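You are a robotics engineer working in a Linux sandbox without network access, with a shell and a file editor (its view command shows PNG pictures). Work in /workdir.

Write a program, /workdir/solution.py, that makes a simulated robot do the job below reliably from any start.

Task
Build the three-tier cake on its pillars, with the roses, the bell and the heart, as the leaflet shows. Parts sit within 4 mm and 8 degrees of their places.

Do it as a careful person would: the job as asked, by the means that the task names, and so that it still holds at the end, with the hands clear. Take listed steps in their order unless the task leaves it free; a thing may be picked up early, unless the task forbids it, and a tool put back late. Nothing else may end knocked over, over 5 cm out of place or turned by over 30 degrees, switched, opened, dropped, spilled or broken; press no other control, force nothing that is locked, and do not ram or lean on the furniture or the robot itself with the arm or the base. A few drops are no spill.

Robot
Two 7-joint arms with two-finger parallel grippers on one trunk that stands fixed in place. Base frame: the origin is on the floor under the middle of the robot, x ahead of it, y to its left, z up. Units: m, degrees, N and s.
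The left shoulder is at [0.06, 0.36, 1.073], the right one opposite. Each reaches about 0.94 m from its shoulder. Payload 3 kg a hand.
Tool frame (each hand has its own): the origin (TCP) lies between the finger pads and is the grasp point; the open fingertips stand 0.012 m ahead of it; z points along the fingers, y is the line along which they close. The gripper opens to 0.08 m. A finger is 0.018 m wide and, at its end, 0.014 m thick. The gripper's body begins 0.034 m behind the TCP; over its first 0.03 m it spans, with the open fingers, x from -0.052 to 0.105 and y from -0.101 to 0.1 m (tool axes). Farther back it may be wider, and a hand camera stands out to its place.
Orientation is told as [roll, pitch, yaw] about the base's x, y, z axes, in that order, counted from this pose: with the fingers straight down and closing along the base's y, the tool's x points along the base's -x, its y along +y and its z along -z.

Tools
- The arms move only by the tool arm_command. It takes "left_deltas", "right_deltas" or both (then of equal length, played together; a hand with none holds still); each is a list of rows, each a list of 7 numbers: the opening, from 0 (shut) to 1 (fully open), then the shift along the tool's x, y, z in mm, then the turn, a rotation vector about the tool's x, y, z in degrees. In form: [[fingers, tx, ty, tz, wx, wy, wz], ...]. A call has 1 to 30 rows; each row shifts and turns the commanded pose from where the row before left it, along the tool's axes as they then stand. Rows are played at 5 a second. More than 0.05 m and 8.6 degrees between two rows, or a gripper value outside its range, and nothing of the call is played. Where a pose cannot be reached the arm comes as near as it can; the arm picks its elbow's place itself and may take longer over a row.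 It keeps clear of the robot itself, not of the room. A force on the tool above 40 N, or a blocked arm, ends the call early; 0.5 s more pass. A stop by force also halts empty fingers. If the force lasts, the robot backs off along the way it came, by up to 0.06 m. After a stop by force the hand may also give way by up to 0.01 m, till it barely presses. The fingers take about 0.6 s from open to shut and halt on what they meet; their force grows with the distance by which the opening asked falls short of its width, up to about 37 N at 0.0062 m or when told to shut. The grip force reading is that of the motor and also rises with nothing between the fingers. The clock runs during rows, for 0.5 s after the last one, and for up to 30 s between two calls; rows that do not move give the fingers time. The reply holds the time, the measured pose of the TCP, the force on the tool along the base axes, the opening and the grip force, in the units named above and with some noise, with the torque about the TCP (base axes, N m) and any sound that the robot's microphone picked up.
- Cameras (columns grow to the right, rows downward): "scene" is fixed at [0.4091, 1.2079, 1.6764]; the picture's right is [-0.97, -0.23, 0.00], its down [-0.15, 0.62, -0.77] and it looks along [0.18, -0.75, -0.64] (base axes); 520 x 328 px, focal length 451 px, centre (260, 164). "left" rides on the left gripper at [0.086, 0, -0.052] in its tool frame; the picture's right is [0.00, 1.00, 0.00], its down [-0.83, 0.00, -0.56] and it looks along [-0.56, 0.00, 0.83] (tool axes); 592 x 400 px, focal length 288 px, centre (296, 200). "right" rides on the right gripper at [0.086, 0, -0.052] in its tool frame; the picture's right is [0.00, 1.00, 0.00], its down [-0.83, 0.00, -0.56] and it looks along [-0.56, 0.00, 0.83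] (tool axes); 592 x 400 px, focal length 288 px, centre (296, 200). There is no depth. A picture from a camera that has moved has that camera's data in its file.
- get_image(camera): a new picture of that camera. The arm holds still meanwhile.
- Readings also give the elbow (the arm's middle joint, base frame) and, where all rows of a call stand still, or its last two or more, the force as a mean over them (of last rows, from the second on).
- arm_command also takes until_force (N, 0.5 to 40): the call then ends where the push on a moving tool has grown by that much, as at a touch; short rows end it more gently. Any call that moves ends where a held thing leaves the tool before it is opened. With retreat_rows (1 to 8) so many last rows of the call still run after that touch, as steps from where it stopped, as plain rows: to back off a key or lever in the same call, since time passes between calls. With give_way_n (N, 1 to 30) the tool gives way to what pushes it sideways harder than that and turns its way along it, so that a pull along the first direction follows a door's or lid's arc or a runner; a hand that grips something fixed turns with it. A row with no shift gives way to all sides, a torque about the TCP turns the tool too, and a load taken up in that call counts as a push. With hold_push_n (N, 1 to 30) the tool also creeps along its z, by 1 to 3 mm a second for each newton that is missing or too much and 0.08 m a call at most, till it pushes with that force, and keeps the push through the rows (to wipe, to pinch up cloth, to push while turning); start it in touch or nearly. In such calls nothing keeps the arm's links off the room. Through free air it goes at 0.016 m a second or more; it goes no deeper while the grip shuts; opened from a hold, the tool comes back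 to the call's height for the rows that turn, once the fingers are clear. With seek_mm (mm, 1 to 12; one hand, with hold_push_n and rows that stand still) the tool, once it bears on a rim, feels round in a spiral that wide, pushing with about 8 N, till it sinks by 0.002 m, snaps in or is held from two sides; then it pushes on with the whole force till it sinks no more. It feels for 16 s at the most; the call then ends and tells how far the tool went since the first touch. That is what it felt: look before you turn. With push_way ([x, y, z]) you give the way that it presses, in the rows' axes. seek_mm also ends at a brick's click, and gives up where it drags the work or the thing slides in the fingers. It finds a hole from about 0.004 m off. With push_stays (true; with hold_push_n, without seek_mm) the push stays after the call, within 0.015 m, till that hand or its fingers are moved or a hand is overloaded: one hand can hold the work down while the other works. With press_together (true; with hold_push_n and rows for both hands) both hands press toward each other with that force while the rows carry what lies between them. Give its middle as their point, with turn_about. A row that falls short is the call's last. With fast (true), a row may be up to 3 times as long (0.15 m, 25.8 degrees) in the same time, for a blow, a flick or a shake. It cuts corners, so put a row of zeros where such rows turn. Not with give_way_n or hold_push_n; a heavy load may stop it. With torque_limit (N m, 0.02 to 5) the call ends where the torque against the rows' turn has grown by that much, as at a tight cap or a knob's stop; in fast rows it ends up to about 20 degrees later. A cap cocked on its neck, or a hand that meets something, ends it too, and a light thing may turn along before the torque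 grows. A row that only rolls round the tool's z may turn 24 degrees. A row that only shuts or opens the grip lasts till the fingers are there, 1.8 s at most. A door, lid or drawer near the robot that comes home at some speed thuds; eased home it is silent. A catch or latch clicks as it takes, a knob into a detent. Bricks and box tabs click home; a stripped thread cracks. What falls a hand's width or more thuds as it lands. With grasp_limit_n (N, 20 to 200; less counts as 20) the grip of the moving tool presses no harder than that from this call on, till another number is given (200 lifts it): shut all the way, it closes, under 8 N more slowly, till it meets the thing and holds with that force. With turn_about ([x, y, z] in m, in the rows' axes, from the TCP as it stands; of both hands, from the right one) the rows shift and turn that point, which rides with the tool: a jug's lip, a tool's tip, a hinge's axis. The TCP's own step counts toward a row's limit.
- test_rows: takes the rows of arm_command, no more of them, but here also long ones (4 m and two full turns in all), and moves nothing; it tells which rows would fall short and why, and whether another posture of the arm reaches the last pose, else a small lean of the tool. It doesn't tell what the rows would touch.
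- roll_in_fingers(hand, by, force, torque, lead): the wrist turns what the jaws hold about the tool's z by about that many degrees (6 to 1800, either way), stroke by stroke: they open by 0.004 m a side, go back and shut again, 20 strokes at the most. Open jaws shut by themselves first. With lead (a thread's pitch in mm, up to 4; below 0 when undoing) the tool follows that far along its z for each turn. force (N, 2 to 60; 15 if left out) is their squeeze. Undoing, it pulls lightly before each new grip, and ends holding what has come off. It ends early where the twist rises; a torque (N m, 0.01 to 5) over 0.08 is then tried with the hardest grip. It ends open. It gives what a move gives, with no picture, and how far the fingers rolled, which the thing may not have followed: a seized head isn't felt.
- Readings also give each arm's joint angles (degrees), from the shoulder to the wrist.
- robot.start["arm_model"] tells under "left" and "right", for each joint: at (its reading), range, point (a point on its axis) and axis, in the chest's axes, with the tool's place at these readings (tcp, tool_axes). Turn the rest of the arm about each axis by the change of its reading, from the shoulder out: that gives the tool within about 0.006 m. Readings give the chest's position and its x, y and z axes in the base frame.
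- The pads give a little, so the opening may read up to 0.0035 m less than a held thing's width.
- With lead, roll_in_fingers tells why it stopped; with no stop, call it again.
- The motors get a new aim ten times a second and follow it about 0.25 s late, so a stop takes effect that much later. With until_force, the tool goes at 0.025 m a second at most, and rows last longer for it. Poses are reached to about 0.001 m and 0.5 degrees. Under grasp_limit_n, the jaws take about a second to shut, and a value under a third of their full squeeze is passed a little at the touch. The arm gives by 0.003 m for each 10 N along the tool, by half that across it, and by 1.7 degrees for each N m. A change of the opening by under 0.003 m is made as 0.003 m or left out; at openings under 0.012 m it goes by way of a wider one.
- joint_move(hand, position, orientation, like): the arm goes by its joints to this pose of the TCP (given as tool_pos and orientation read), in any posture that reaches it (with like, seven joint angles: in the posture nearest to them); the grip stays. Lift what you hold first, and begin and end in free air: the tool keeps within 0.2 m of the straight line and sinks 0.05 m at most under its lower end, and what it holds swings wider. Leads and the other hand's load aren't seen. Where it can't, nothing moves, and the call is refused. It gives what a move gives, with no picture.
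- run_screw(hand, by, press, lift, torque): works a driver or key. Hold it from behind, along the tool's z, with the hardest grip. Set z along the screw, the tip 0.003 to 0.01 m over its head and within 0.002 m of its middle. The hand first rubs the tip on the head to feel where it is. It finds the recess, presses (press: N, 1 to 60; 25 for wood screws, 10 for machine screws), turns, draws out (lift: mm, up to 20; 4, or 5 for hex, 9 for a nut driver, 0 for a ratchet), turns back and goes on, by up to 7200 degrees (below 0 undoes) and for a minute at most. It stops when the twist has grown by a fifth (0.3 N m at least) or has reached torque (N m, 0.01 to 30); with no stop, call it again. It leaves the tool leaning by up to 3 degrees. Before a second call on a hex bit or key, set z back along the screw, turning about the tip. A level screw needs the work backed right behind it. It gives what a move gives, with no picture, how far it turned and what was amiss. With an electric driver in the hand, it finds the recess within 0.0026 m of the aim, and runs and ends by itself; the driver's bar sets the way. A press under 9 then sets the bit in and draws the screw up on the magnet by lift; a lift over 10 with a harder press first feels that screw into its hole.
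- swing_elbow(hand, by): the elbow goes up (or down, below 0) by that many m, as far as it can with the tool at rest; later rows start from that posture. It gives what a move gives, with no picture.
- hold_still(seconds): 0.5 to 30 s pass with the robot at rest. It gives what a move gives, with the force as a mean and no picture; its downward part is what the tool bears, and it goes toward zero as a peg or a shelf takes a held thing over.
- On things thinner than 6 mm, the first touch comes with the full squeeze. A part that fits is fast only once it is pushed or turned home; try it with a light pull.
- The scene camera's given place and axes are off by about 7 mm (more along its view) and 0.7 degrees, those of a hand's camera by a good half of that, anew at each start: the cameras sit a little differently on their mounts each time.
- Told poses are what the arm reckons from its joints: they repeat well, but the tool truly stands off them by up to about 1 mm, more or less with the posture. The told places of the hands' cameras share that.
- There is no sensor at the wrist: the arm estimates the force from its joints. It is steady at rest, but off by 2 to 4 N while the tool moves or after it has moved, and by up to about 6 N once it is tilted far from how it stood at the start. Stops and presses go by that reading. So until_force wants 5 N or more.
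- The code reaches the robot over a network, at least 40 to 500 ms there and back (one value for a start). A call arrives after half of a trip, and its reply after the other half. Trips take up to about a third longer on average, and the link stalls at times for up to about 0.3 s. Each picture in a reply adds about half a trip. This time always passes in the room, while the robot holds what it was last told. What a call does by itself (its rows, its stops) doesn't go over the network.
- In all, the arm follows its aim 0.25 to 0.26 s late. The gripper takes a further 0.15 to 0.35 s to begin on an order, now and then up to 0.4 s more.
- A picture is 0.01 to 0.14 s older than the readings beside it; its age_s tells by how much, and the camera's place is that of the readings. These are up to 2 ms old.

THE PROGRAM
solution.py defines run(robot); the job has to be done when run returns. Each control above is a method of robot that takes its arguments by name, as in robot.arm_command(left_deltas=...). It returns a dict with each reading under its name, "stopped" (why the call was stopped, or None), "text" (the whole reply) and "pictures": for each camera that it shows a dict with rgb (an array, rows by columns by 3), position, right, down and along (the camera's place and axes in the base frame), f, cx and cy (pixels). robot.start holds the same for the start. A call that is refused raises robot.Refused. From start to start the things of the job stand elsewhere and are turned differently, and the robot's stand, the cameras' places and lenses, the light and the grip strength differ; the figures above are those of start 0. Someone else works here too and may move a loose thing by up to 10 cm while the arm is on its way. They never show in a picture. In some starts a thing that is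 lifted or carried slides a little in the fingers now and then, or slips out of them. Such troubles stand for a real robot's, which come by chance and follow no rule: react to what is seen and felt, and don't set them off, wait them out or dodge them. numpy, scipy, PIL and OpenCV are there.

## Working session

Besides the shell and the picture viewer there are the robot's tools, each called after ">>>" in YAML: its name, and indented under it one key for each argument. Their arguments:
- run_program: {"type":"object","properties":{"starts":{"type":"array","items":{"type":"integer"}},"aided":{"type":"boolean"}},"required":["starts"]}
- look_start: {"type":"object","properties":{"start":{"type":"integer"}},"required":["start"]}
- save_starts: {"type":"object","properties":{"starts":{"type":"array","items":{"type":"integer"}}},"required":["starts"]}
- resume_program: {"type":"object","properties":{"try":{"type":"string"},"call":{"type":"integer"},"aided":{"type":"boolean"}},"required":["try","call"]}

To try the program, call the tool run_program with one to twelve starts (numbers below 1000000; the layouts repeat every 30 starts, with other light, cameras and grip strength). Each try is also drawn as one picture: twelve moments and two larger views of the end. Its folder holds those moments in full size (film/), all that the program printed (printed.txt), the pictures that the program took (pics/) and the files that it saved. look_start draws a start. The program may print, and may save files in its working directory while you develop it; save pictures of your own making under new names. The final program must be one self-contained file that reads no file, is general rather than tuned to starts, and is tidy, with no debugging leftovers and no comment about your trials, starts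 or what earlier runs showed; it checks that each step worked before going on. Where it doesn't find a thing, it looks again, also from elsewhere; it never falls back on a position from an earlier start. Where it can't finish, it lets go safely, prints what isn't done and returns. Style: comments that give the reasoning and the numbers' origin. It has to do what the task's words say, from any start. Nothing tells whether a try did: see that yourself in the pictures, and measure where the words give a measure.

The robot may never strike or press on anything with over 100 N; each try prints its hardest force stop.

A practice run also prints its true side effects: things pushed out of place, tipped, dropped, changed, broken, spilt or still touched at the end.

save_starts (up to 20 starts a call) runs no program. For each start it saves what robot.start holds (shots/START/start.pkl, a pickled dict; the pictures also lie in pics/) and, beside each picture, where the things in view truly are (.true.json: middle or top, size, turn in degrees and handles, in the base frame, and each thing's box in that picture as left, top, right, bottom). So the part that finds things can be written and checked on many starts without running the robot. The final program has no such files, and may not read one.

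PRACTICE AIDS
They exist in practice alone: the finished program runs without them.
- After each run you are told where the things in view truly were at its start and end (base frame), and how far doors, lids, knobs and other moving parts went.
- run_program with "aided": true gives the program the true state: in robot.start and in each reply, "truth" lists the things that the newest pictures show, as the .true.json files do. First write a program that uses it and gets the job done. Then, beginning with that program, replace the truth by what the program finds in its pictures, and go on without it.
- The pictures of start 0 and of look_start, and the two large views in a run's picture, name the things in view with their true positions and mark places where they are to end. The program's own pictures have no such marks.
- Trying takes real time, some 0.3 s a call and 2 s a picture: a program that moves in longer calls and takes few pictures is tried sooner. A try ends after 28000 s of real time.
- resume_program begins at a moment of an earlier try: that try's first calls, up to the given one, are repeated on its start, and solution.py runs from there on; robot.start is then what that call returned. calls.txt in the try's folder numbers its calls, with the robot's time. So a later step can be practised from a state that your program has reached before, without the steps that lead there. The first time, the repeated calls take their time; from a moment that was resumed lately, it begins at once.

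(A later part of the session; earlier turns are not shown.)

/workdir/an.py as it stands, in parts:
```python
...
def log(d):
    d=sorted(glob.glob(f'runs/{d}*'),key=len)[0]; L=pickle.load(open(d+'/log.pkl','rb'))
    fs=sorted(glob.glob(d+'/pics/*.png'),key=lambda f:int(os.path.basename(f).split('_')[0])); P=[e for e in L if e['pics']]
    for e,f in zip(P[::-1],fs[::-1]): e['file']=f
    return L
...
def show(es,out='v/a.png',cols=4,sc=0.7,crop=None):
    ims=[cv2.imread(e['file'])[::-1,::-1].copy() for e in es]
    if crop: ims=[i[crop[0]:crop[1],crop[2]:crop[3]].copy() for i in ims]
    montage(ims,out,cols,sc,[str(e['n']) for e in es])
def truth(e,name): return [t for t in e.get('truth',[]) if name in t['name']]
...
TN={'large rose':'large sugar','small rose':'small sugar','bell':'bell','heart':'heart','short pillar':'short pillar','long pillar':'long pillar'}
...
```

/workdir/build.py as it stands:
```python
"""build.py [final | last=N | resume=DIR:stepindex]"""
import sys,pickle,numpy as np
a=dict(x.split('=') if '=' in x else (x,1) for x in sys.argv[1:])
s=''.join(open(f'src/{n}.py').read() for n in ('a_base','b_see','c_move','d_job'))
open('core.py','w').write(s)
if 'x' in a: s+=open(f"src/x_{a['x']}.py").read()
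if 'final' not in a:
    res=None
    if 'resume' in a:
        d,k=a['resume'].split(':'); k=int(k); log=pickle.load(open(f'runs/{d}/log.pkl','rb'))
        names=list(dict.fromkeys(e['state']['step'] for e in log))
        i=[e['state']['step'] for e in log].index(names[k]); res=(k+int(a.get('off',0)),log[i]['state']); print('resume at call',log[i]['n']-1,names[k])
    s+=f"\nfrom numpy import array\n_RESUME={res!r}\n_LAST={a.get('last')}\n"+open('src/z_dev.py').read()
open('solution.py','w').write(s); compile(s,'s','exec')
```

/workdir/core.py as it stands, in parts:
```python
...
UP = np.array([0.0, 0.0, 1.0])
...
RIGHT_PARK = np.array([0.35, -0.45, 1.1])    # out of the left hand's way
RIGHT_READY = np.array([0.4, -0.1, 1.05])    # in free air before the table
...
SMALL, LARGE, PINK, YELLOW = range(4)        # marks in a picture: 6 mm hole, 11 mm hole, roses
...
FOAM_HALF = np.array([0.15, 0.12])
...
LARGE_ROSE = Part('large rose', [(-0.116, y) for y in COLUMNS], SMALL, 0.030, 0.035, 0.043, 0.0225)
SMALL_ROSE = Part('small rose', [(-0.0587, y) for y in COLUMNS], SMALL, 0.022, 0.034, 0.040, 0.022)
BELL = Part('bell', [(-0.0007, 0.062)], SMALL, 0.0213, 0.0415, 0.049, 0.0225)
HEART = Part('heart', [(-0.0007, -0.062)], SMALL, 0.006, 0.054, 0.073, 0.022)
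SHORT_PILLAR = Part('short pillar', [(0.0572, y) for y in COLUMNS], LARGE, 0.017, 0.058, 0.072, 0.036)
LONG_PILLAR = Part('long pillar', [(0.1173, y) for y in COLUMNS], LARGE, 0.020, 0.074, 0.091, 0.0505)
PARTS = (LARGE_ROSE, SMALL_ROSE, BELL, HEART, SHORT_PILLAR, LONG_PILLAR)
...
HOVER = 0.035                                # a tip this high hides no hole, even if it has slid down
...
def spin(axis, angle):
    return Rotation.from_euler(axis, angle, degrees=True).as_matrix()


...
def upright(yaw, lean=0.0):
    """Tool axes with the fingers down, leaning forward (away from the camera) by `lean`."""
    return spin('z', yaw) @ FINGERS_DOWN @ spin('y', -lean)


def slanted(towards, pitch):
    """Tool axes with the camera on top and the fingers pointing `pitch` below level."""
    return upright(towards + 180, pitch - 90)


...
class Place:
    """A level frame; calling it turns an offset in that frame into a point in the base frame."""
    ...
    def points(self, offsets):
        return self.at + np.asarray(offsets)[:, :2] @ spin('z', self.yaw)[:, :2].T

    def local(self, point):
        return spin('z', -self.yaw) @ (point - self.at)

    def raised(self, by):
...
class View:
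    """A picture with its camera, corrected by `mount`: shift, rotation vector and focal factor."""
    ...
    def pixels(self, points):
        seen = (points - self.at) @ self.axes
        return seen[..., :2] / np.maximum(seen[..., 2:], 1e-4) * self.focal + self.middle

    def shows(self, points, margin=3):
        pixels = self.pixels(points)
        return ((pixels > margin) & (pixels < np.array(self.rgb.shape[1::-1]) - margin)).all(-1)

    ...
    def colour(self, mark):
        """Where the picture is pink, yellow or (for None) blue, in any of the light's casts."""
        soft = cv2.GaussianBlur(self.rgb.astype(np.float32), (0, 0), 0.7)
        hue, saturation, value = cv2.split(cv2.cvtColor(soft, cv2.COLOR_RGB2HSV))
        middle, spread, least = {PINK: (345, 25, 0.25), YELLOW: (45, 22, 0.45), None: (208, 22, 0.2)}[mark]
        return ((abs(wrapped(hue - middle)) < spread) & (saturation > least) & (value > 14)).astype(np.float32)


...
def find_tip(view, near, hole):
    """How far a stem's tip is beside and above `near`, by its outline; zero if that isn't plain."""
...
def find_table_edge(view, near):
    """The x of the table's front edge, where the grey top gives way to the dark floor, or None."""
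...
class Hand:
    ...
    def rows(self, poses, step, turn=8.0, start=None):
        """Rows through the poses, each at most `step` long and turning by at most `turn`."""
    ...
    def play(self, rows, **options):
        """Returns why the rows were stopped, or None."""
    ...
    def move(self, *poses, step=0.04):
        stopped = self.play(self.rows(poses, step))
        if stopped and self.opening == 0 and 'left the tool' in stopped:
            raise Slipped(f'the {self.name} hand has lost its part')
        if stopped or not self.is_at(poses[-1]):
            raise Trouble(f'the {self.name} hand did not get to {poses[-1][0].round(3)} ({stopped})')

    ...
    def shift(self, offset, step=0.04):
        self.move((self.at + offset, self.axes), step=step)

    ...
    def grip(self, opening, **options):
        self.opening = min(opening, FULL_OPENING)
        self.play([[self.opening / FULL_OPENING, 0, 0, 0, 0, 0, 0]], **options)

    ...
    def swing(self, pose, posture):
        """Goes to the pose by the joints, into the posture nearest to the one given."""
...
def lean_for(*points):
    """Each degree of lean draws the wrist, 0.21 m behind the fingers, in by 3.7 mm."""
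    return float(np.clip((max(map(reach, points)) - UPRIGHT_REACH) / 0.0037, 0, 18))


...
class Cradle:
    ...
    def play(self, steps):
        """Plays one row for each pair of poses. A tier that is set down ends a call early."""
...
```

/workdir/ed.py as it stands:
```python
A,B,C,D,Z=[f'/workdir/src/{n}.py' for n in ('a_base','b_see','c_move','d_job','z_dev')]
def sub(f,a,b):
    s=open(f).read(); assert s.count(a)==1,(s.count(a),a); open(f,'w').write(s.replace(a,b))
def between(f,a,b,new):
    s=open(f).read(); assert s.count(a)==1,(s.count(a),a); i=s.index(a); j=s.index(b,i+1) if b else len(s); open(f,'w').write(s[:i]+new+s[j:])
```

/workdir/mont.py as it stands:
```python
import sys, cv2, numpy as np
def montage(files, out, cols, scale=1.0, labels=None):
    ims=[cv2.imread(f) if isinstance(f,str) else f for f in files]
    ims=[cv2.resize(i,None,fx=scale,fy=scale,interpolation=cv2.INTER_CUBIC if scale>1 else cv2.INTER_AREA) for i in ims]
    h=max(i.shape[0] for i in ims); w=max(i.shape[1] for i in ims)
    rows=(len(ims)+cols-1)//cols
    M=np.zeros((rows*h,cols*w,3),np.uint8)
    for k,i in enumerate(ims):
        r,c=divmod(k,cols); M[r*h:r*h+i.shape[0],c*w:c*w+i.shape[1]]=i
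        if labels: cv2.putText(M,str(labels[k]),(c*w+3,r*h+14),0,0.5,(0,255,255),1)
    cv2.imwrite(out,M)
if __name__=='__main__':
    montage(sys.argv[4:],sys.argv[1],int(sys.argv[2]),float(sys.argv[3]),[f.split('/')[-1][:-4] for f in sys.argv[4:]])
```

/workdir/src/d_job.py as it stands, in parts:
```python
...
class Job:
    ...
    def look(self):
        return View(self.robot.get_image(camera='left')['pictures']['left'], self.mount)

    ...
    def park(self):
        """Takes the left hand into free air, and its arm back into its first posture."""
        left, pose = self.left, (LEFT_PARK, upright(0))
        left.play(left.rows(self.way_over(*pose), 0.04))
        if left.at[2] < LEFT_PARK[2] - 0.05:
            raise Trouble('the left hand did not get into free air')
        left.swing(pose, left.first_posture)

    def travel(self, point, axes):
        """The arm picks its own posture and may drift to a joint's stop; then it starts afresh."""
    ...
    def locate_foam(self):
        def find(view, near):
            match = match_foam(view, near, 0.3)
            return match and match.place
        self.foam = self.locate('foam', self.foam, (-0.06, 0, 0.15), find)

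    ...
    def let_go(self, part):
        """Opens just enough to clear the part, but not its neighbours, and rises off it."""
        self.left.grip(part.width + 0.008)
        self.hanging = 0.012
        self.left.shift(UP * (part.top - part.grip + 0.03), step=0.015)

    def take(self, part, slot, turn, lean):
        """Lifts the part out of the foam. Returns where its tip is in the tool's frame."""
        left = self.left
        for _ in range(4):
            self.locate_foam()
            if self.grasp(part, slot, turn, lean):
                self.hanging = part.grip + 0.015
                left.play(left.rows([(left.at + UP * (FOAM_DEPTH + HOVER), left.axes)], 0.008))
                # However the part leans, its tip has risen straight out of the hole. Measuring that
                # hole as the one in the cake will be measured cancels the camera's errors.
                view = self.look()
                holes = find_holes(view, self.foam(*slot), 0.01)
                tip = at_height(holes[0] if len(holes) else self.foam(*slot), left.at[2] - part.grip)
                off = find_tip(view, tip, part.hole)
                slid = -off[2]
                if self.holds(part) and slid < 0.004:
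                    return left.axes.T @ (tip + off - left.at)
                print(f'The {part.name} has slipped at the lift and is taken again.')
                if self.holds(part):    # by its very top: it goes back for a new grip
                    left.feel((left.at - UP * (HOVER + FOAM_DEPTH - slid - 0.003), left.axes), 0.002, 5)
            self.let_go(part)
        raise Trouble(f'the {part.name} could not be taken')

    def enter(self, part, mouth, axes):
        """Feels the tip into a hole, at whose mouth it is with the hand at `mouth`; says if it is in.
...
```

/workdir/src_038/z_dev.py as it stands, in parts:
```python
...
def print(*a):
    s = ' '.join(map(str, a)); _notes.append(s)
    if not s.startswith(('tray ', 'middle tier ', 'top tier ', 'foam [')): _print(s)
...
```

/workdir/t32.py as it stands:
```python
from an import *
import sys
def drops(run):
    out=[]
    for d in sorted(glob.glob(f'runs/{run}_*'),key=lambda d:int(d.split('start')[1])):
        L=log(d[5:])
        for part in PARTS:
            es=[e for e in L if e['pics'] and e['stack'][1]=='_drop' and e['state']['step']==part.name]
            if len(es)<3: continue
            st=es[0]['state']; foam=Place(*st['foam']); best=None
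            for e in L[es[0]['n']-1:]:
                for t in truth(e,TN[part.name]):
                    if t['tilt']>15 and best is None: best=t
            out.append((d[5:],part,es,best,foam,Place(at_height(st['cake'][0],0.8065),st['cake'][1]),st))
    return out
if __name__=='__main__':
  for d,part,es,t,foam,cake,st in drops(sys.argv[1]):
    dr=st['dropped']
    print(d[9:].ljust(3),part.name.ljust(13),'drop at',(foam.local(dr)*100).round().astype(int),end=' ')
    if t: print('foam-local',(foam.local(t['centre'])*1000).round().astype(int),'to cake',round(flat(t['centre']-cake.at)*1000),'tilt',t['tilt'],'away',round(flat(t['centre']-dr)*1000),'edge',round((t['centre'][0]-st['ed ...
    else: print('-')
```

View /workdir/v/a.png

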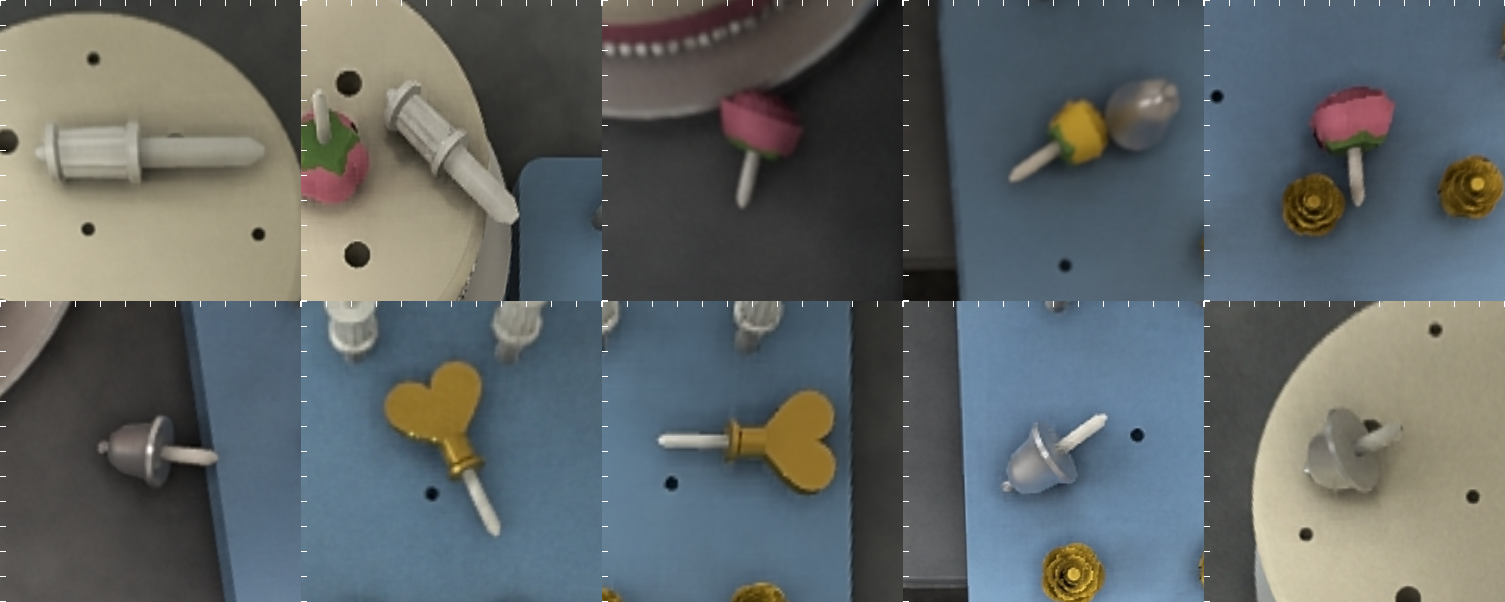

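```bash
cd /workdir && sed -i 's/        for _ in range(4):\n            self.locate_foam()\n            if self.grasp/X/' src/d_job.py && python3 - <<'E'
from ed import *
sub(D,"""        for _ in range(4):
            self.locate_foam()
            if self.grasp""","""        for _ in range(8):
            self.locate_foam()
            if self.grasp""")
E
cat > src/x_pivot.py <<'E'

# ======== practice: turn parts in the fingers at the table's edge ========
def _shot(self):
    self.robot.get_image(camera='right')
def _pivot(self, part, slot):
    left = self.left
    tip = self.take(part, slot, 0, lean_for(self.foam(*slot)))
    L = part.grip; r = 0.0025 if part.hole == SMALL else 0.005; y = 0.85
    spot = np.array([self.edge2 - r, y, self.table + L - 0.010])
    self.travel(np.array([0.5, 0.5, 1.0]), upright(-90))
    self.travel(spot - [0.003, 0, -0.03], upright(-180))
    left.move((spot - [0.003, 0, 0], upright(-180)), step=0.01)
    left.move((spot, upright(-180)), step=0.002)
    print(part.name, 'out', left.play(left.rows([(spot, slanted(0, 25))], 0.01, 3)), left.force, left.width)
    left.move((left.at + [-0.02, 0, 0.1], left.axes), (np.array([0.5, y, 0.92]), upright(-180)), (np.array([0.5, y, 0.92]), upright(-90)), (np.array([0.5, y, 0.92]), upright(0)))
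    self.look()
    t = 40; phi = 65 - t
    arc = [(np.array([self.edge2 - r - L * np.sin(np.radians(a)), y, self.table - 0.010 + L * np.cos(np.radians(a))]), upright(0, -t)) for a in np.linspace(phi + 15, 0, 6)]
    left.move((arc[0][0] + 0.04 * UP, arc[0][1]))
    left.move(arc[0], step=0.01)
    print('  arc', left.play(left.rows(arc, 0.002)), left.force)
    print('  turn', left.play(left.rows([(spot, upright(0))], 0.01, 3)), left.force, left.width)
    left.move((left.at + [-0.005, 0, 0], left.axes), (left.at + [-0.005, 0, 0.1], left.axes))
    self.look()
    axes = upright(self.foam.yaw, 0)
    self.travel(self.foam(*slot, HOVER + L), axes)
    view = self.look()
    off = find_tip(view, left.at - L * UP, part.hole); print('  tip off', (off * 1000).round(1))
    print('  in', self.enter(part, self.foam(*slot, 0.004 + L) - off, axes)); self.let_go(part)
def _xsteps(self):
    def edge():
        spot = np.array([self.edge, 0.85, self.table])
        self.travel(spot + [0.03, 0, 0.2], upright(0, -30))
        self.edge2 = find_table_edge(self.look(), spot); print('edges', self.edge, self.edge2)
        # pictures of the left hand from the right one
        self.right.move((RIGHT_READY, upright(0)))
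        self.right.swing((np.array([0.5, -0.1, 1.0]), slanted(90, 10)), [55, 76, -2, 51, -72, 18, -91])
        for yaw in (0, -90):
            self.travel(np.array([0.5, 0.25, 1.0]), upright(yaw)); _shot(self)
        self.right.swing((RIGHT_READY, upright(0)), self.right.first_posture); self.right.move((RIGHT_PARK, upright(0)))
    def f(part):
        def g():
            try: _pivot(self, part, part.slots[0])
            except Trouble as t:
                print(part.name, t); self.left.grip(0.06); self.left.shift(0.05 * UP); self.park()
        return part.name, g
    return [('survey', self.survey), ('foam', self.draw_foam_near), ('edge', edge), f(BELL), f(LARGE_ROSE), f(LONG_PILLAR), f(SMALL_ROSE), f(SHORT_PILLAR), f(HEART._replace(width=0.04, grip=0.061))]
Job.steps = _xsteps
E
python3 build.py x=pivot && echo ok
```

```text
ok
```

>>> run_program:
  starts: [0,10]
  aided: true

```text
start 0: the program ran to its end; ended at 76 s after 44 calls; force stops 0; side effects: none; picture: runs/041_start0/film.png
truly, at the start (base frame, m): bottom cake tier middle [0.716, 0.183, 0.773], turned -87.0 degrees; middle cake tier middle [0.647, 0.536, 0.794], turned -89.0 degrees; top cake tier middle [0.783, 0.438, 0.792], turned -89.0 degrees; large sugar rose middle [0.603, -0.013, 0.766], turned -89.0 degrees; small sugar rose middle [0.66, -0.011, 0.764], turned -89.0 degrees; short pillar middle [0.776, -0.008, 0.78], turned -89.0 degrees; long pillar middle [0.836, -0.007, 0.789], turned -89.0 degrees; large sugar rose middle [0.604, -0.075, 0.766], turned -89.0 degrees; small sugar rose middle [0.661, -0.073, 0.764], turned -89.0 degrees; short pillar middle [0.777, -0.07, 0.78], turned -89.0 degrees; long pillar middle [0.837, -0.069, 0.789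], turned -89.0 degrees; large sugar rose middle [0.605, -0.137, 0.766], turned -89.0 degrees; small sugar rose middle [0.662, -0.135, 0.764], turned -89.0 degrees; short pillar middle [0.778, -0.132, 0.78], turned -89.0 degrees; long pillar middle [0.838, -0.131, 0.789], turned -89.0 degrees; large sugar rose middle [0.607, -0.199, 0.766], turned -89.0 degrees
truly, at the end (base frame, m): bottom cake tier middle [0.716, 0.183, 0.773], turned -87.0 degrees; middle cake tier middle [0.647, 0.536, 0.794], turned -89.0 degrees; top cake tier middle [0.783, 0.438, 0.792], turned -89.0 degrees; large sugar rose middle [0.491, 0.015, 0.766], turned -88.0 degrees; small sugar rose middle [0.548, 0.017, 0.764], turned -88.0 degrees; short pillar middle [0.665, 0.02, 0.78], turned -89.0 degrees; long pillar middle [0.723, 0.023, 0.79], turned -88.0 degrees; large sugar rose middle [0.493, -0.047, 0.765], turned -89.0 degrees; small sugar rose middle [0.55, -0.046, 0.764], turned -88.0 degrees; short pillar middle [0.667, -0.042, 0.78], turned -88.0 degrees; long pillar middle [0.725, -0.039, 0.79], turned -88.0 degrees; large sugar rose middle [0.495, -0.11, 0.766], turned -88.0 degrees; small sugar rose middle [0.552, -0.108, 0.764], turned -88.0 degrees; short pillar middle [0.668, -0.104, 0.78], turned -88.0 degrees; long pillar middle [0.726, -0.102, 0.79], turned -88.0 degrees; large sugar rose middle [0.496, -0.172, 0.766], turned -88.0 degrees
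edges 0.5127596755369284 0.5167596755369284
  37 ['edge', 'g']  stopped (right hand): the arm was blocked (forearm on something outsid [ 2. -0.  0.]
  39 ['edge', 'g']  stopped (right hand): the arm was blocked; the commanded pose is now t [-0.  0. -0.]
  41 ['edge', 'g']  stopped (right hand): the arm was blocked (forearm on something outsid [ 0. -0. -0.]
  42 ['shift', 'swing']  stopped in row 2 (right hand): the arm was blocked (forearm on somethi [1. 1. 0.]
Stopped: the right hand did not get to [ 0.415 -0.086  1.073] (stopped in row 2 (right hand): the arm was blocked (forearm on something outside); the commanded pose is now the measured one). Not done: edge, bell, large rose, long pillar, small rose, short pillar, heart
calls 44

start 10: the program ran to its end; ended at 73 s after 47 calls; force stops 0; side effects: none; picture: runs/041_start10/film.png
truly, at the start (base frame, m): bottom cake tier middle [0.734, 0.204, 0.773], turned -77.0 degrees; middle cake tier middle [0.672, 0.56, 0.794], turned -93.0 degrees; top cake tier middle [0.802, 0.453, 0.792], turned -93.0 degrees; large sugar rose middle [0.62, -0.045, 0.766], turned -90.0 degrees; small sugar rose middle [0.677, -0.045, 0.764], turned -90.0 degrees; short pillar middle [0.793, -0.045, 0.78], turned -90.0 degrees; long pillar middle [0.853, -0.046, 0.789], turned -90.0 degrees; large sugar rose middle [0.619, -0.107, 0.766], turned -90.0 degrees; small sugar rose middle [0.676, -0.107, 0.764], turned -90.0 degrees; short pillar middle [0.792, -0.107, 0.78], turned -90.0 degrees; long pillar middle [0.852, -0.108, 0.789], turned -90.0 degrees; large sugar rose middle [0.619, -0.169, 0.766], turned -90.0 degrees; small sugar rose middle [0.676, -0.169, 0.764], turned -90.0 degrees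; short pillar middle [0.792, -0.169, 0.78], turned -90.0 degrees; long pillar middle [0.852, -0.17, 0.789], turned -90.0 degrees; large sugar rose middle [0.618, -0.231, 0.766], turned -90.0 degrees
truly, at the end (base frame, m): bottom cake tier middle [0.734, 0.204, 0.773], turned -77.0 degrees; middle cake tier middle [0.672, 0.56, 0.794], turned -93.0 degrees; top cake tier middle [0.802, 0.453, 0.792], turned -93.0 degrees; large sugar rose middle [0.466, 0.0, 0.766], turned -91.0 degrees; small sugar rose middle [0.522, -0.001, 0.764], turned -91.0 degrees; short pillar middle [0.639, -0.001, 0.78], turned -91.0 degrees; long pillar middle [0.697, 0.0, 0.79], turned -91.0 degrees; large sugar rose middle [0.464, -0.062, 0.765], turned -90.0 degrees; small sugar rose middle [0.522, -0.062, 0.764], turned -90.0 degrees; short pillar middle [0.638, -0.063, 0.78], turned -91.0 degrees; long pillar middle [0.696, -0.062, 0.79], turned -90.0 degrees; large sugar rose middle [0.464, -0.124, 0.766], turned -91.0 degrees; small sugar rose middle [0.522, -0.124, 0.764], turned -90.0 degrees; long pillar middle [0.696, -0.124, 0.79], turned -91.0 degrees; large sugar rose middle [0.463, -0.186, 0.766], turned -90.0 degrees; small sugar rose middle [0.52, -0.185, 0.764], turned -90.0 degrees
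edges 0.5151793629264653 0.5181793629264653
  40 ['edge', 'g']  stopped (right hand): the arm was blocked (forearm on something outsid [-2.  1.  1.]
  42 ['edge', 'g']  stopped (right hand): the arm was blocked (forearm on something outsid [-1.  2.  1.]
  44 ['edge', 'g']  stopped (right hand): the arm was blocked; the commanded pose is now t [-2.  0. -1.]
  45 ['shift', 'swing']  stopped in row 2 (right hand): the arm was blocked (forearm on somethi [-2.  1. -1.]
Stopped: the right hand did not get to [ 0.424 -0.096  1.072] (stopped in row 2 (right hand): the arm was blocked (forearm on something outside); the commanded pose is now the measured one). Not done: edge, bell, large rose, long pillar, small rose, short pillar, heart
calls 47
```

```bash
cd /workdir && python3 - <<'E'
from ed import *
X='/workdir/src/x_pivot.py'
sub(X,"        self.right.swing((np.array([0.5, -0.1, 1.0]), slanted(90, 10)), [55, 76, -2, 51, -72, 18, -91])\n","        self.right.play(self.right.rows([(np.array([0.47, -0.05, 1.08]), upright(90, 35))], 0.04))\n")
sub(X,"np.array([0.5, 0.25, 1.0])","np.array([0.5, 0.28, 1.0])")
sub(X,"self.right.swing((RIGHT_READY, upright(0)), self.right.first_posture); ","")
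E
python3 build.py x=pivot && echo ok
```

```text
ok
```

>>> run_program:
  starts: [0]
  aided: true

```text
start 0: the program ran to its end; ended at 490 s after 227 calls; force stops 0; side effects: tc rose0 on the floor; tc bell on the floor; picture: runs/042_start0/film.png
truly, at the start (base frame, m): bottom cake tier middle [0.716, 0.183, 0.773], turned -87.0 degrees; middle cake tier middle [0.647, 0.536, 0.794], turned -89.0 degrees; top cake tier middle [0.783, 0.438, 0.792], turned -89.0 degrees; large sugar rose middle [0.603, -0.013, 0.766], turned -89.0 degrees; small sugar rose middle [0.66, -0.011, 0.764], turned -89.0 degrees; short pillar middle [0.776, -0.008, 0.78], turned -89.0 degrees; long pillar middle [0.836, -0.007, 0.789], turned -89.0 degrees; large sugar rose middle [0.604, -0.075, 0.766], turned -89.0 degrees; small sugar rose middle [0.661, -0.073, 0.764], turned -89.0 degrees; short pillar middle [0.777, -0.07, 0.78], turned -89.0 degrees; long pillar middle [0.837, -0.069, 0.789], turned -89.0 degrees; large sugar rose middle [0.605, -0.137, 0.766], turned -89.0 degrees; small sugar rose middle [0.662, -0.135, 0.764], turned -89.0 degrees; short pillar middle [0.778, -0.132, 0.78], turned -89.0 degrees; long pillar middle [0.838, -0.131, 0.789], turned -89.0 degrees; large sugar rose middle [0.607, -0.199, 0.766], turned -89.0 degrees
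truly, at the end (base frame, m): bottom cake tier middle [0.716, 0.183, 0.773], turned -87.0 degrees; middle cake tier middle [0.647, 0.536, 0.794], turned -89.0 degrees; top cake tier middle [0.783, 0.438, 0.792], turned -89.0 degrees; large sugar rose middle [0.253, 0.03, 0.013], turned -84.0 degrees; small sugar rose middle [0.496, 0.021, 0.78], turned -102.0 degrees; short pillar middle [0.649, 0.074, 0.752], turned -128.0 degrees; long pillar middle [0.676, 0.021, 0.77], turned -86.0 degrees; large sugar rose middle [0.489, -0.047, 0.765], turned -89.0 degrees; small sugar rose middle [0.547, -0.045, 0.764], turned -89.0 degrees; short pillar middle [0.663, -0.042, 0.78], turned -88.0 degrees; long pillar middle [0.721, -0.039, 0.79], turned -89.0 degrees; large sugar rose middle [0.491, -0.109, 0.766], turned -89.0 degrees; small sugar rose middle [0.548, -0.108, 0.764], turned -89.0 degrees; short pillar middle [0.663, -0.104, 0.78], turned -88.0 degrees; long pillar middle [0.725, -0.103, 0.789], turned -89.0 degrees; large sugar rose middle [0.493, -0.17, 0.766], turned -89.0 degrees
edges 0.5117238312390842 0.5157238312390842
  57 ['g', 'g'] bell stopped in row 11 (left hand): the held thing left the tool; the comma [-0.  1.  2.]
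bell out stopped in row 11 (left hand): the held thing left the tool; the commanded pose is now the measured one [-0.4  1.   1.5] 0.0
  arc None [-0.4 -0.2 -0.4]
  turn None [-0.4  0.6  0.1] 0.0
  tip off [ 0. -0.  0.]
  in True
large rose out None [-1.9  1.4  0.6] 0.03
  arc None [ 0.2 -1.6 -0.2]
  turn None [-0.7  1.1 -0.6] 0.03
  tip off [ 0.  -0.3  2.4]
  in False
long pillar out None [-1.4  2.7  0.4] 0.0189
  arc None [-2.8 -1.2  0.5]
  turn None [-2.3  0.   0.8] 0.0192
  tip off [-0.   1.2  2.4]
  in False
small rose out None [-2.3  3.2 -2.2] 0.0218
  arc None [-0.9 -0.9  0. ]
  turn None [0.2 0.7 0.7] 0.0218
  tip off [0.  0.  1.5]
  in False
short pillar out None [-1.6  2.6 -0.3] 0.0159
  arc None [-3.2 -1.2  1.8]
  turn None [-3.5 -0.2 -1.9] 0.0163
  tip off [-0.   0.9 -4.8]
  in False
heart out None [-2.7 -0.6 -0.6] 0.0385
  arc None [ 0.  -0.1  0.4]
  turn None [-1.  -1.  -0.6] 0.0381
  tip off [ 0.1 -2.7  4.2]
  in False
The cake is built.
calls 227
```

```bash
cd /workdir && python3 - <<'E'
from an import *
L=log('042_start0')
es=[e for e in L if e['pics'] and e['stack'][:2]==['look','_pivot']]
print(len(es))
es=es[0::3]+es[1::3]+es[2::3]
show(es,cols=6,sc=1.0,crop=(0,260,176,416))
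for e in es:
    p,R,w=e['hand']; n=e['state']['step']
    t=min(truth(e,TN[n]),key=lambda t:np.linalg.norm(t['centre']-p),default=None)
    print(e['n'],n,t and ((np.array(t['centre'])-p)*1000).round(),t and t['tilt'],end=' | ')
es=[e for e in L if e['pics'] and e['stack'][0]=='_shot']
ims=[]
for e in es:
    v=View(dict(e['pics']['right'],rgb=cv2.imread(e['file'])),np.zeros(7)); p,R,w=e['hand']; im=cv2.resize(v.rgb,None,fx=2,fy=2,interpolation=cv2.INTER_CUBIC)
    for z in (-0.034,-0.064):
        c=np.array([[-0.052,-0.1,z],[0.105,-0.1,z],[0.105,0.1,z],[-0.052,0.1,z]]); cv2.polylines(im,[(v.pixels(p+c@R.T)*2).astype(np.int32)],True,(0,255,0),1)
    for z in np.arange(0,-0.3,-0.05): cv2.circle(im,tuple((v.pixels(p+R[:,2]*z)*2).astype(int).tolist()),3,(0,0,255),-1)
    ims.append(im[::-1,::-1][:640,240:940])
cv2.imwrite('v/b.png',np.hstack(ims))
E
```

```text
18
60 bell None None | 90 large rose [11.  1. -9.] 43 | 120 long pillar [ 16.   1. -16.] 56 | 151 small rose [11.  0. -8.] 52 | 182 short pillar [ 13.   0. -13.] 57 | 214 heart None None | 66 bell None None | 96 large rose [  3.   0. -12.] 6 | 127 long pillar [ -1.   0. -27.] 9 | 157 small rose [  2.   0. -14.] 7 | 188 short pillar [ -1.   1. -22.] 10 | 220 heart None None | 68 bell None None | 98 large rose [  2.  -1. -13.] 6 | 129 long pillar [ -3.   1. -27.] 8 | 159 small rose [  1.   0. -14.] 6 | 190 short pillar [ -4.   0. -22.] 4 | 222 heart None None | 
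```

View /workdir/v/a.png

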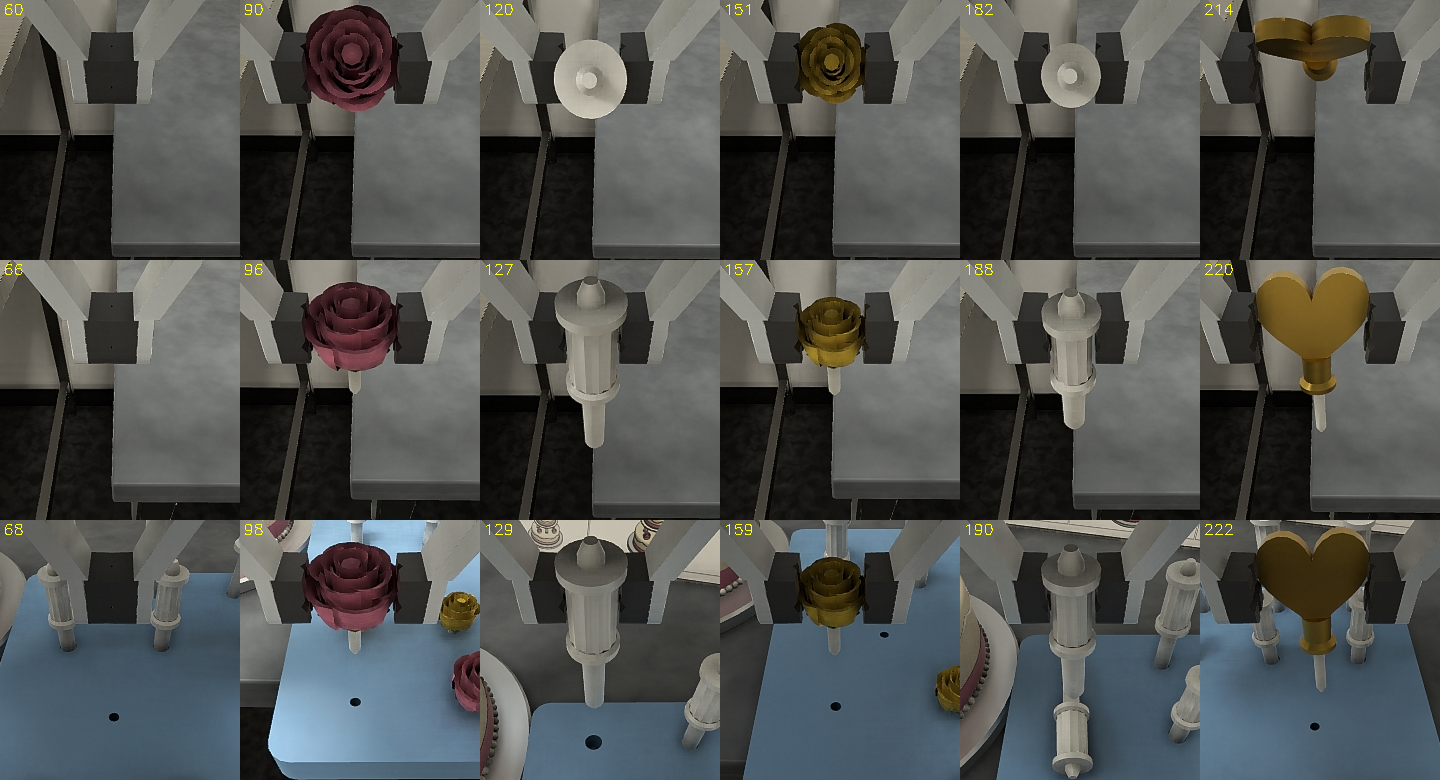

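View /workdir/v/b.png

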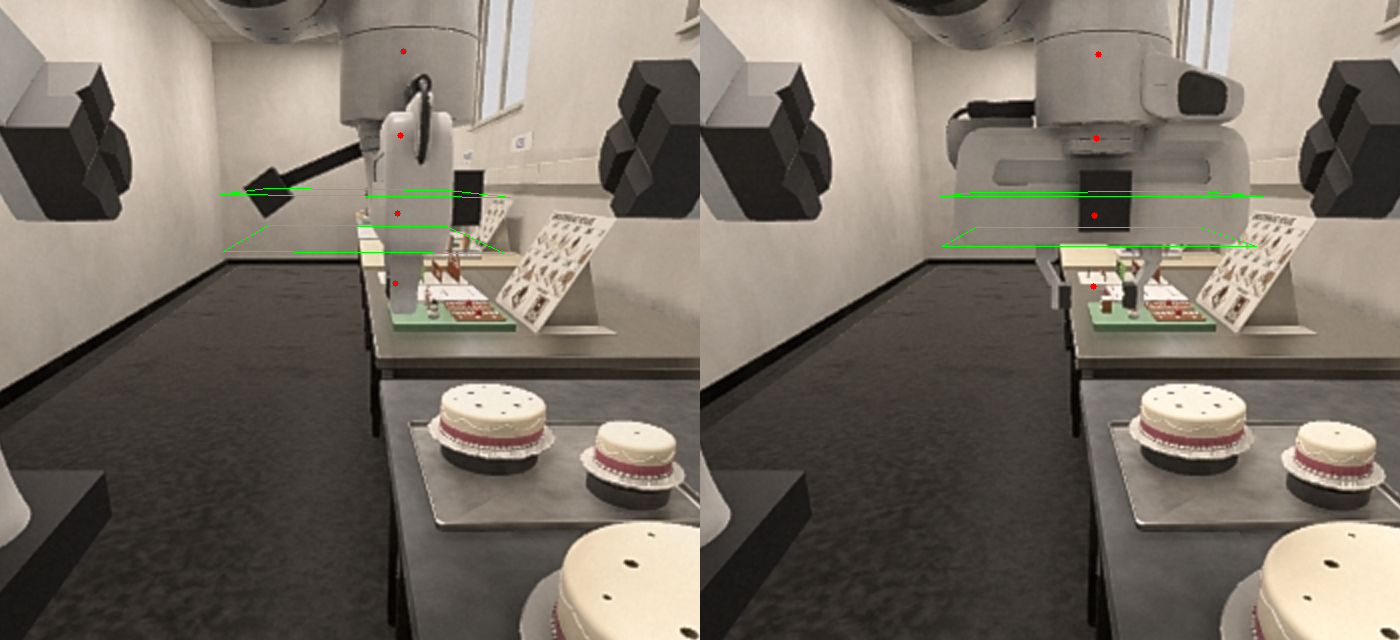

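```bash
cd /workdir && python3 - <<'E'
from ed import *
sub(A,"""        return spin('z', -self.yaw) @ (point - self.at)
""","""        return (point - self.at) @ spin('z', self.yaw)
""")
E
cat > fall.py <<'E'
from core import *
# A part seen from the side, as (height over its tip, radius): three places on the stem, three on the head.
THIN = [(0.005, 0.0025), (0.011, 0.0025), (0.017, 0.0025)]
SIDE = {'large rose': THIN + [(0.029, 0.0125), (0.034, 0.015), (0.039, 0.015)],
        'small rose': THIN + [(0.028, 0.0095), (0.032, 0.011), (0.036, 0.011)],
        'bell': THIN + [(0.0245, 0.013), (0.031, 0.0105), (0.038, 0.009)],
        'heart': [(0.005, 0.0025), (0.014, 0.0025), (0.023, 0.0025), (0.049, 0.0135), (0.055, 0.018), (0.062, 0.02)],
        'short pillar': [(0.007, 0.005), (0.018, 0.005), (0.029, 0.005), (0.039, 0.0083), (0.051, 0.008), (0.063, 0.0083)],
        'long pillar': [(0.007, 0.005), (0.025, 0.005), (0.043, 0.005), (0.054, 0.0098), (0.068, 0.0095), (0.082, 0.0098)]}
COLOUR = {'large rose': PINK, 'small rose': YELLOW, 'heart': YELLOW}

def unit(v): return v / np.linalg.norm(v, axis=-1, keepdims=True)

def tints(view):
    face = np.log(cv2.GaussianBlur(view.rgb.astype(np.float32), (0, 0), 0.6) + 10)
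    return 2.5 * face - 1.5 * face.mean(2, keepdims=True)

def lookup(view, image, points):
    px = np.clip(view.pixels(points), -9, 9999).astype(np.float32).reshape(-1, 2)
    n = len(px); pad = -n % 1000
    px = np.vstack([px, np.zeros((pad, 2), np.float32)]).reshape(-1, 1000, 2)
    out = cv2.remap(image, px, None, cv2.INTER_LINEAR, borderMode=cv2.BORDER_REPLICATE)
    return out.reshape(n + pad, -1)[:n].reshape(*points.shape[:-1], -1)

def best_views(scores):
    s = np.sort(scores, axis=0)
    return (s[-2] + 0.5 * s[-1] + 0.5 * s[-3]) / 2

def fit(part, views, images, heads, stems, gap):
    h, r = np.array(SIDE[part.name]).T
    mid = h[4]
    axis = heads[:, None] + (mid - np.r_[h, 0.0])[:, None] * stems[:, None]
    scores = []
    for view, image in zip(views, images):
        sight = unit(heads - view.at)
        side = unit(np.cross(stems, UP if part is HEART else sight) + 1e-9)
        ways = np.array([1, -1])[:, None, None, None]
        inner = lookup(view, image, axis[:, :6] + ways * np.maximum(r - gap - 0.0005, 0)[:, None] * side[:, None])
        outer = lookup(view, image, axis[:, :6] + ways * (r + gap)[:, None] * side[:, None])
        edge = np.minimum(np.linalg.norm(inner - outer, axis=-1), CAP)       # side, n, station
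        along = unit(stems - (stems * sight).sum(1, keepdims=True) * sight + 1e-9)
        end = lookup(view, image, axis[:, 6] + (gap + 0.001) * along)
        stem = inner[:, :, :3].mean((0, 2))
        rough = np.linalg.norm(inner[:, :, :3] - stem[:, None], axis=-1).mean((0, 2))
        tip = np.minimum(np.linalg.norm(end - inner[:, :, 0].mean(0), axis=-1), CAP)
        groups = np.array([*(edge[:, :, :3].mean(2) - rough), *edge[:, :, 3:].mean(2), tip])
        white = np.clip(1.5 - np.ptp(stem, axis=1), 0.2, 1)
        scores.append(np.exp(np.log(np.maximum(groups, 0.01)).mean(0)) * white * view.shows(heads))
    return best_views(scores)
CAP = 0.6

def find_fallen(part, views, spots, rng=np.random.default_rng(0)):
    images = [tints(v) for v in views]
    radius = SIDE[part.name][4][1]
    ang = np.radians(np.arange(0, 360, 45)); blob = []
    for view, image in zip(views, images):
        if part.name in COLOUR:
            blob.append(lookup(view, cv2.GaussianBlur(view.colour(COLOUR[part.name]), (0, 0), 4), spots)[:, 0])
        else:
            ring = (radius + 0.006) * (np.cos(ang)[:, None] * view.axes[:, 0] + np.sin(ang)[:, None] * view.axes[:, 1])
            d = np.linalg.norm(lookup(view, image, spots[:, None] + ring) - lookup(view, cv2.GaussianBlur(image, (0, 0), 2), spots)[:, None], axis=-1)
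            blob.append(np.sort(np.minimum(d, CAP), axis=1)[:, 1:6].mean(1) * view.shows(spots))
    spots = spots[np.argsort(-best_views(blob))[:1500 if part.name not in COLOUR else 500]]
    ups = (-15, 0, 15) if part.hole == LARGE or part is HEART else range(-30, 91, 15)
    stems = np.array([spin('z', yaw) @ spin('y', -up)[:, 0] for up in ups
                      for yaw in np.linspace(0, 360, int((36 if len(ups) == 3 else 24) * np.cos(np.radians(up))) + 1, endpoint=False)])
    heads, stems = np.repeat(spots, len(stems), 0), np.tile(stems, (len(spots), 1))
    for gap, keep, jitter in ((0.0035, 300, 1), (0.003, 100, 0.7), (0.0022, 40, 0.5), (0.0015, 20, 0.3), (0.0015, 20, 0.15), (0.0015, 1, 0)):
        score = fit(part, views, images, heads, stems, gap)
        top = np.argsort(-score)[:keep]
        heads = np.repeat(heads[top], 60, 0) + jitter * rng.normal(0, 0.002, (60 * keep, 3))
        stems = unit(np.repeat(stems[top], 60, 0) + jitter * rng.normal(0, 0.1, (60 * keep, 3)))
    return heads[0], stems[0], score.max()
E
cat > t33.py <<'E'
from t32 import *
from fall import *
import time
def relief_of(st,taken):
    foam=Place(*st['foam']); cake=st['cake'][0]; table=st['table']
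    def f(P):
        z=np.where(P[...,0]>st['edge'],table,0)
        z=np.where((abs(foam.local(P)[...,:2])<FOAM_HALF).all(-1),table+0.02,z)
        cyl=[(cake,0.12,table+0.006),(cake,0.097,table+0.0665)]+[(foam(*s),p.width/2,table+0.004+p.top) for p in PARTS for s in p.slots if s not in taken]
        for c,r,t in cyl: z=np.maximum(z,t*(np.hypot(P[...,0]-c[0],P[...,1]-c[1])<r))
        return z
    return f
if __name__=='__main__':
    ims=[];labs=[]; last=None
    Dr=drops('040'); order=[BELL,LARGE_ROSE,LONG_PILLAR,SMALL_ROSE,SHORT_PILLAR,HEART]
    for d,part,es,t,foam,cake,st in sorted(Dr,key=lambda x:(order.index(x[1]),int(x[0][9:]))):
        if len(sys.argv)>1 and part.name.replace(' ','')not in sys.argv[1]: continue
        taken=[tuple(x[2][0]['loc']['slot']) for x in Dr if x[0]==d and order.index(x[1])<=order.index(part)]
        rel=relief_of(st,taken); views=[view(e) for e in es]
        g=np.arange(-0.15,0.15,0.003); P=np.stack(np.broadcast_arrays(st['dropped'][0]+g[:,None],st['dropped'][1]+g,0.0),-1).reshape(-1,3); P[:,2]=rel(P)
        P=P[(P[:,2]>0.7)&((P[:,2]<0.761)|(abs(P[:,2]-st['table']-0.0665)<0.0005))]
        r=0.004 if part is HEART else SIDE[part.name][4][1]-0.001
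        P=np.vstack([P+UP*(r+dz) for dz in(0,0.005,0.011)])
        t0=time.time(); head,stem,sc=find_fallen(part,views,P); 
        h=SIDE[part.name][4][0]; c=head+stem*(h-part.top/2)
        err=f"{np.linalg.norm(c-t['centre'])*1000:.0f}mm t{90+np.degrees(np.arcsin(stem[2])):.0f}/{t['tilt']}" if t else f't{90+np.degrees(np.arcsin(stem[2])):.0f}'
        v=views[0]; im=v.rgb[...,::-1].copy(); p=v.pixels(np.array([head,head+stem*h])); m=p.mean(0)
        M=np.array([[-2,0,90+2*m[0]],[0,-2,90+2*m[1]]]); im=cv2.warpAffine(im,M,(180,180)); q=(p@M[:,:2].T+M[:,2]).astype(int)
        cv2.circle(im,tuple(q[0].tolist()),3,(0,0,255),-1); cv2.circle(im,tuple(q[1].tolist()),2,(0,255,0),-1)
        cv2.putText(im,f'{d[9:]} {sc:.2f} {err}',(2,12),0,0.42,(0,255,255),1); ims.append(im)
    print(time.time()-t0)
    ims+=[ims[0]*0]*(-len(ims)%8)
    cv2.imwrite('v/a.png',np.vstack([np.hstack(ims[i:i+8]) for i in range(0,len(ims),8)]))
E
python3 build.py && time python3 t33.py
```

```text
1.0094807147979736
real	1m38.448s
user	1m43.395s
sys	0m12.086s
```

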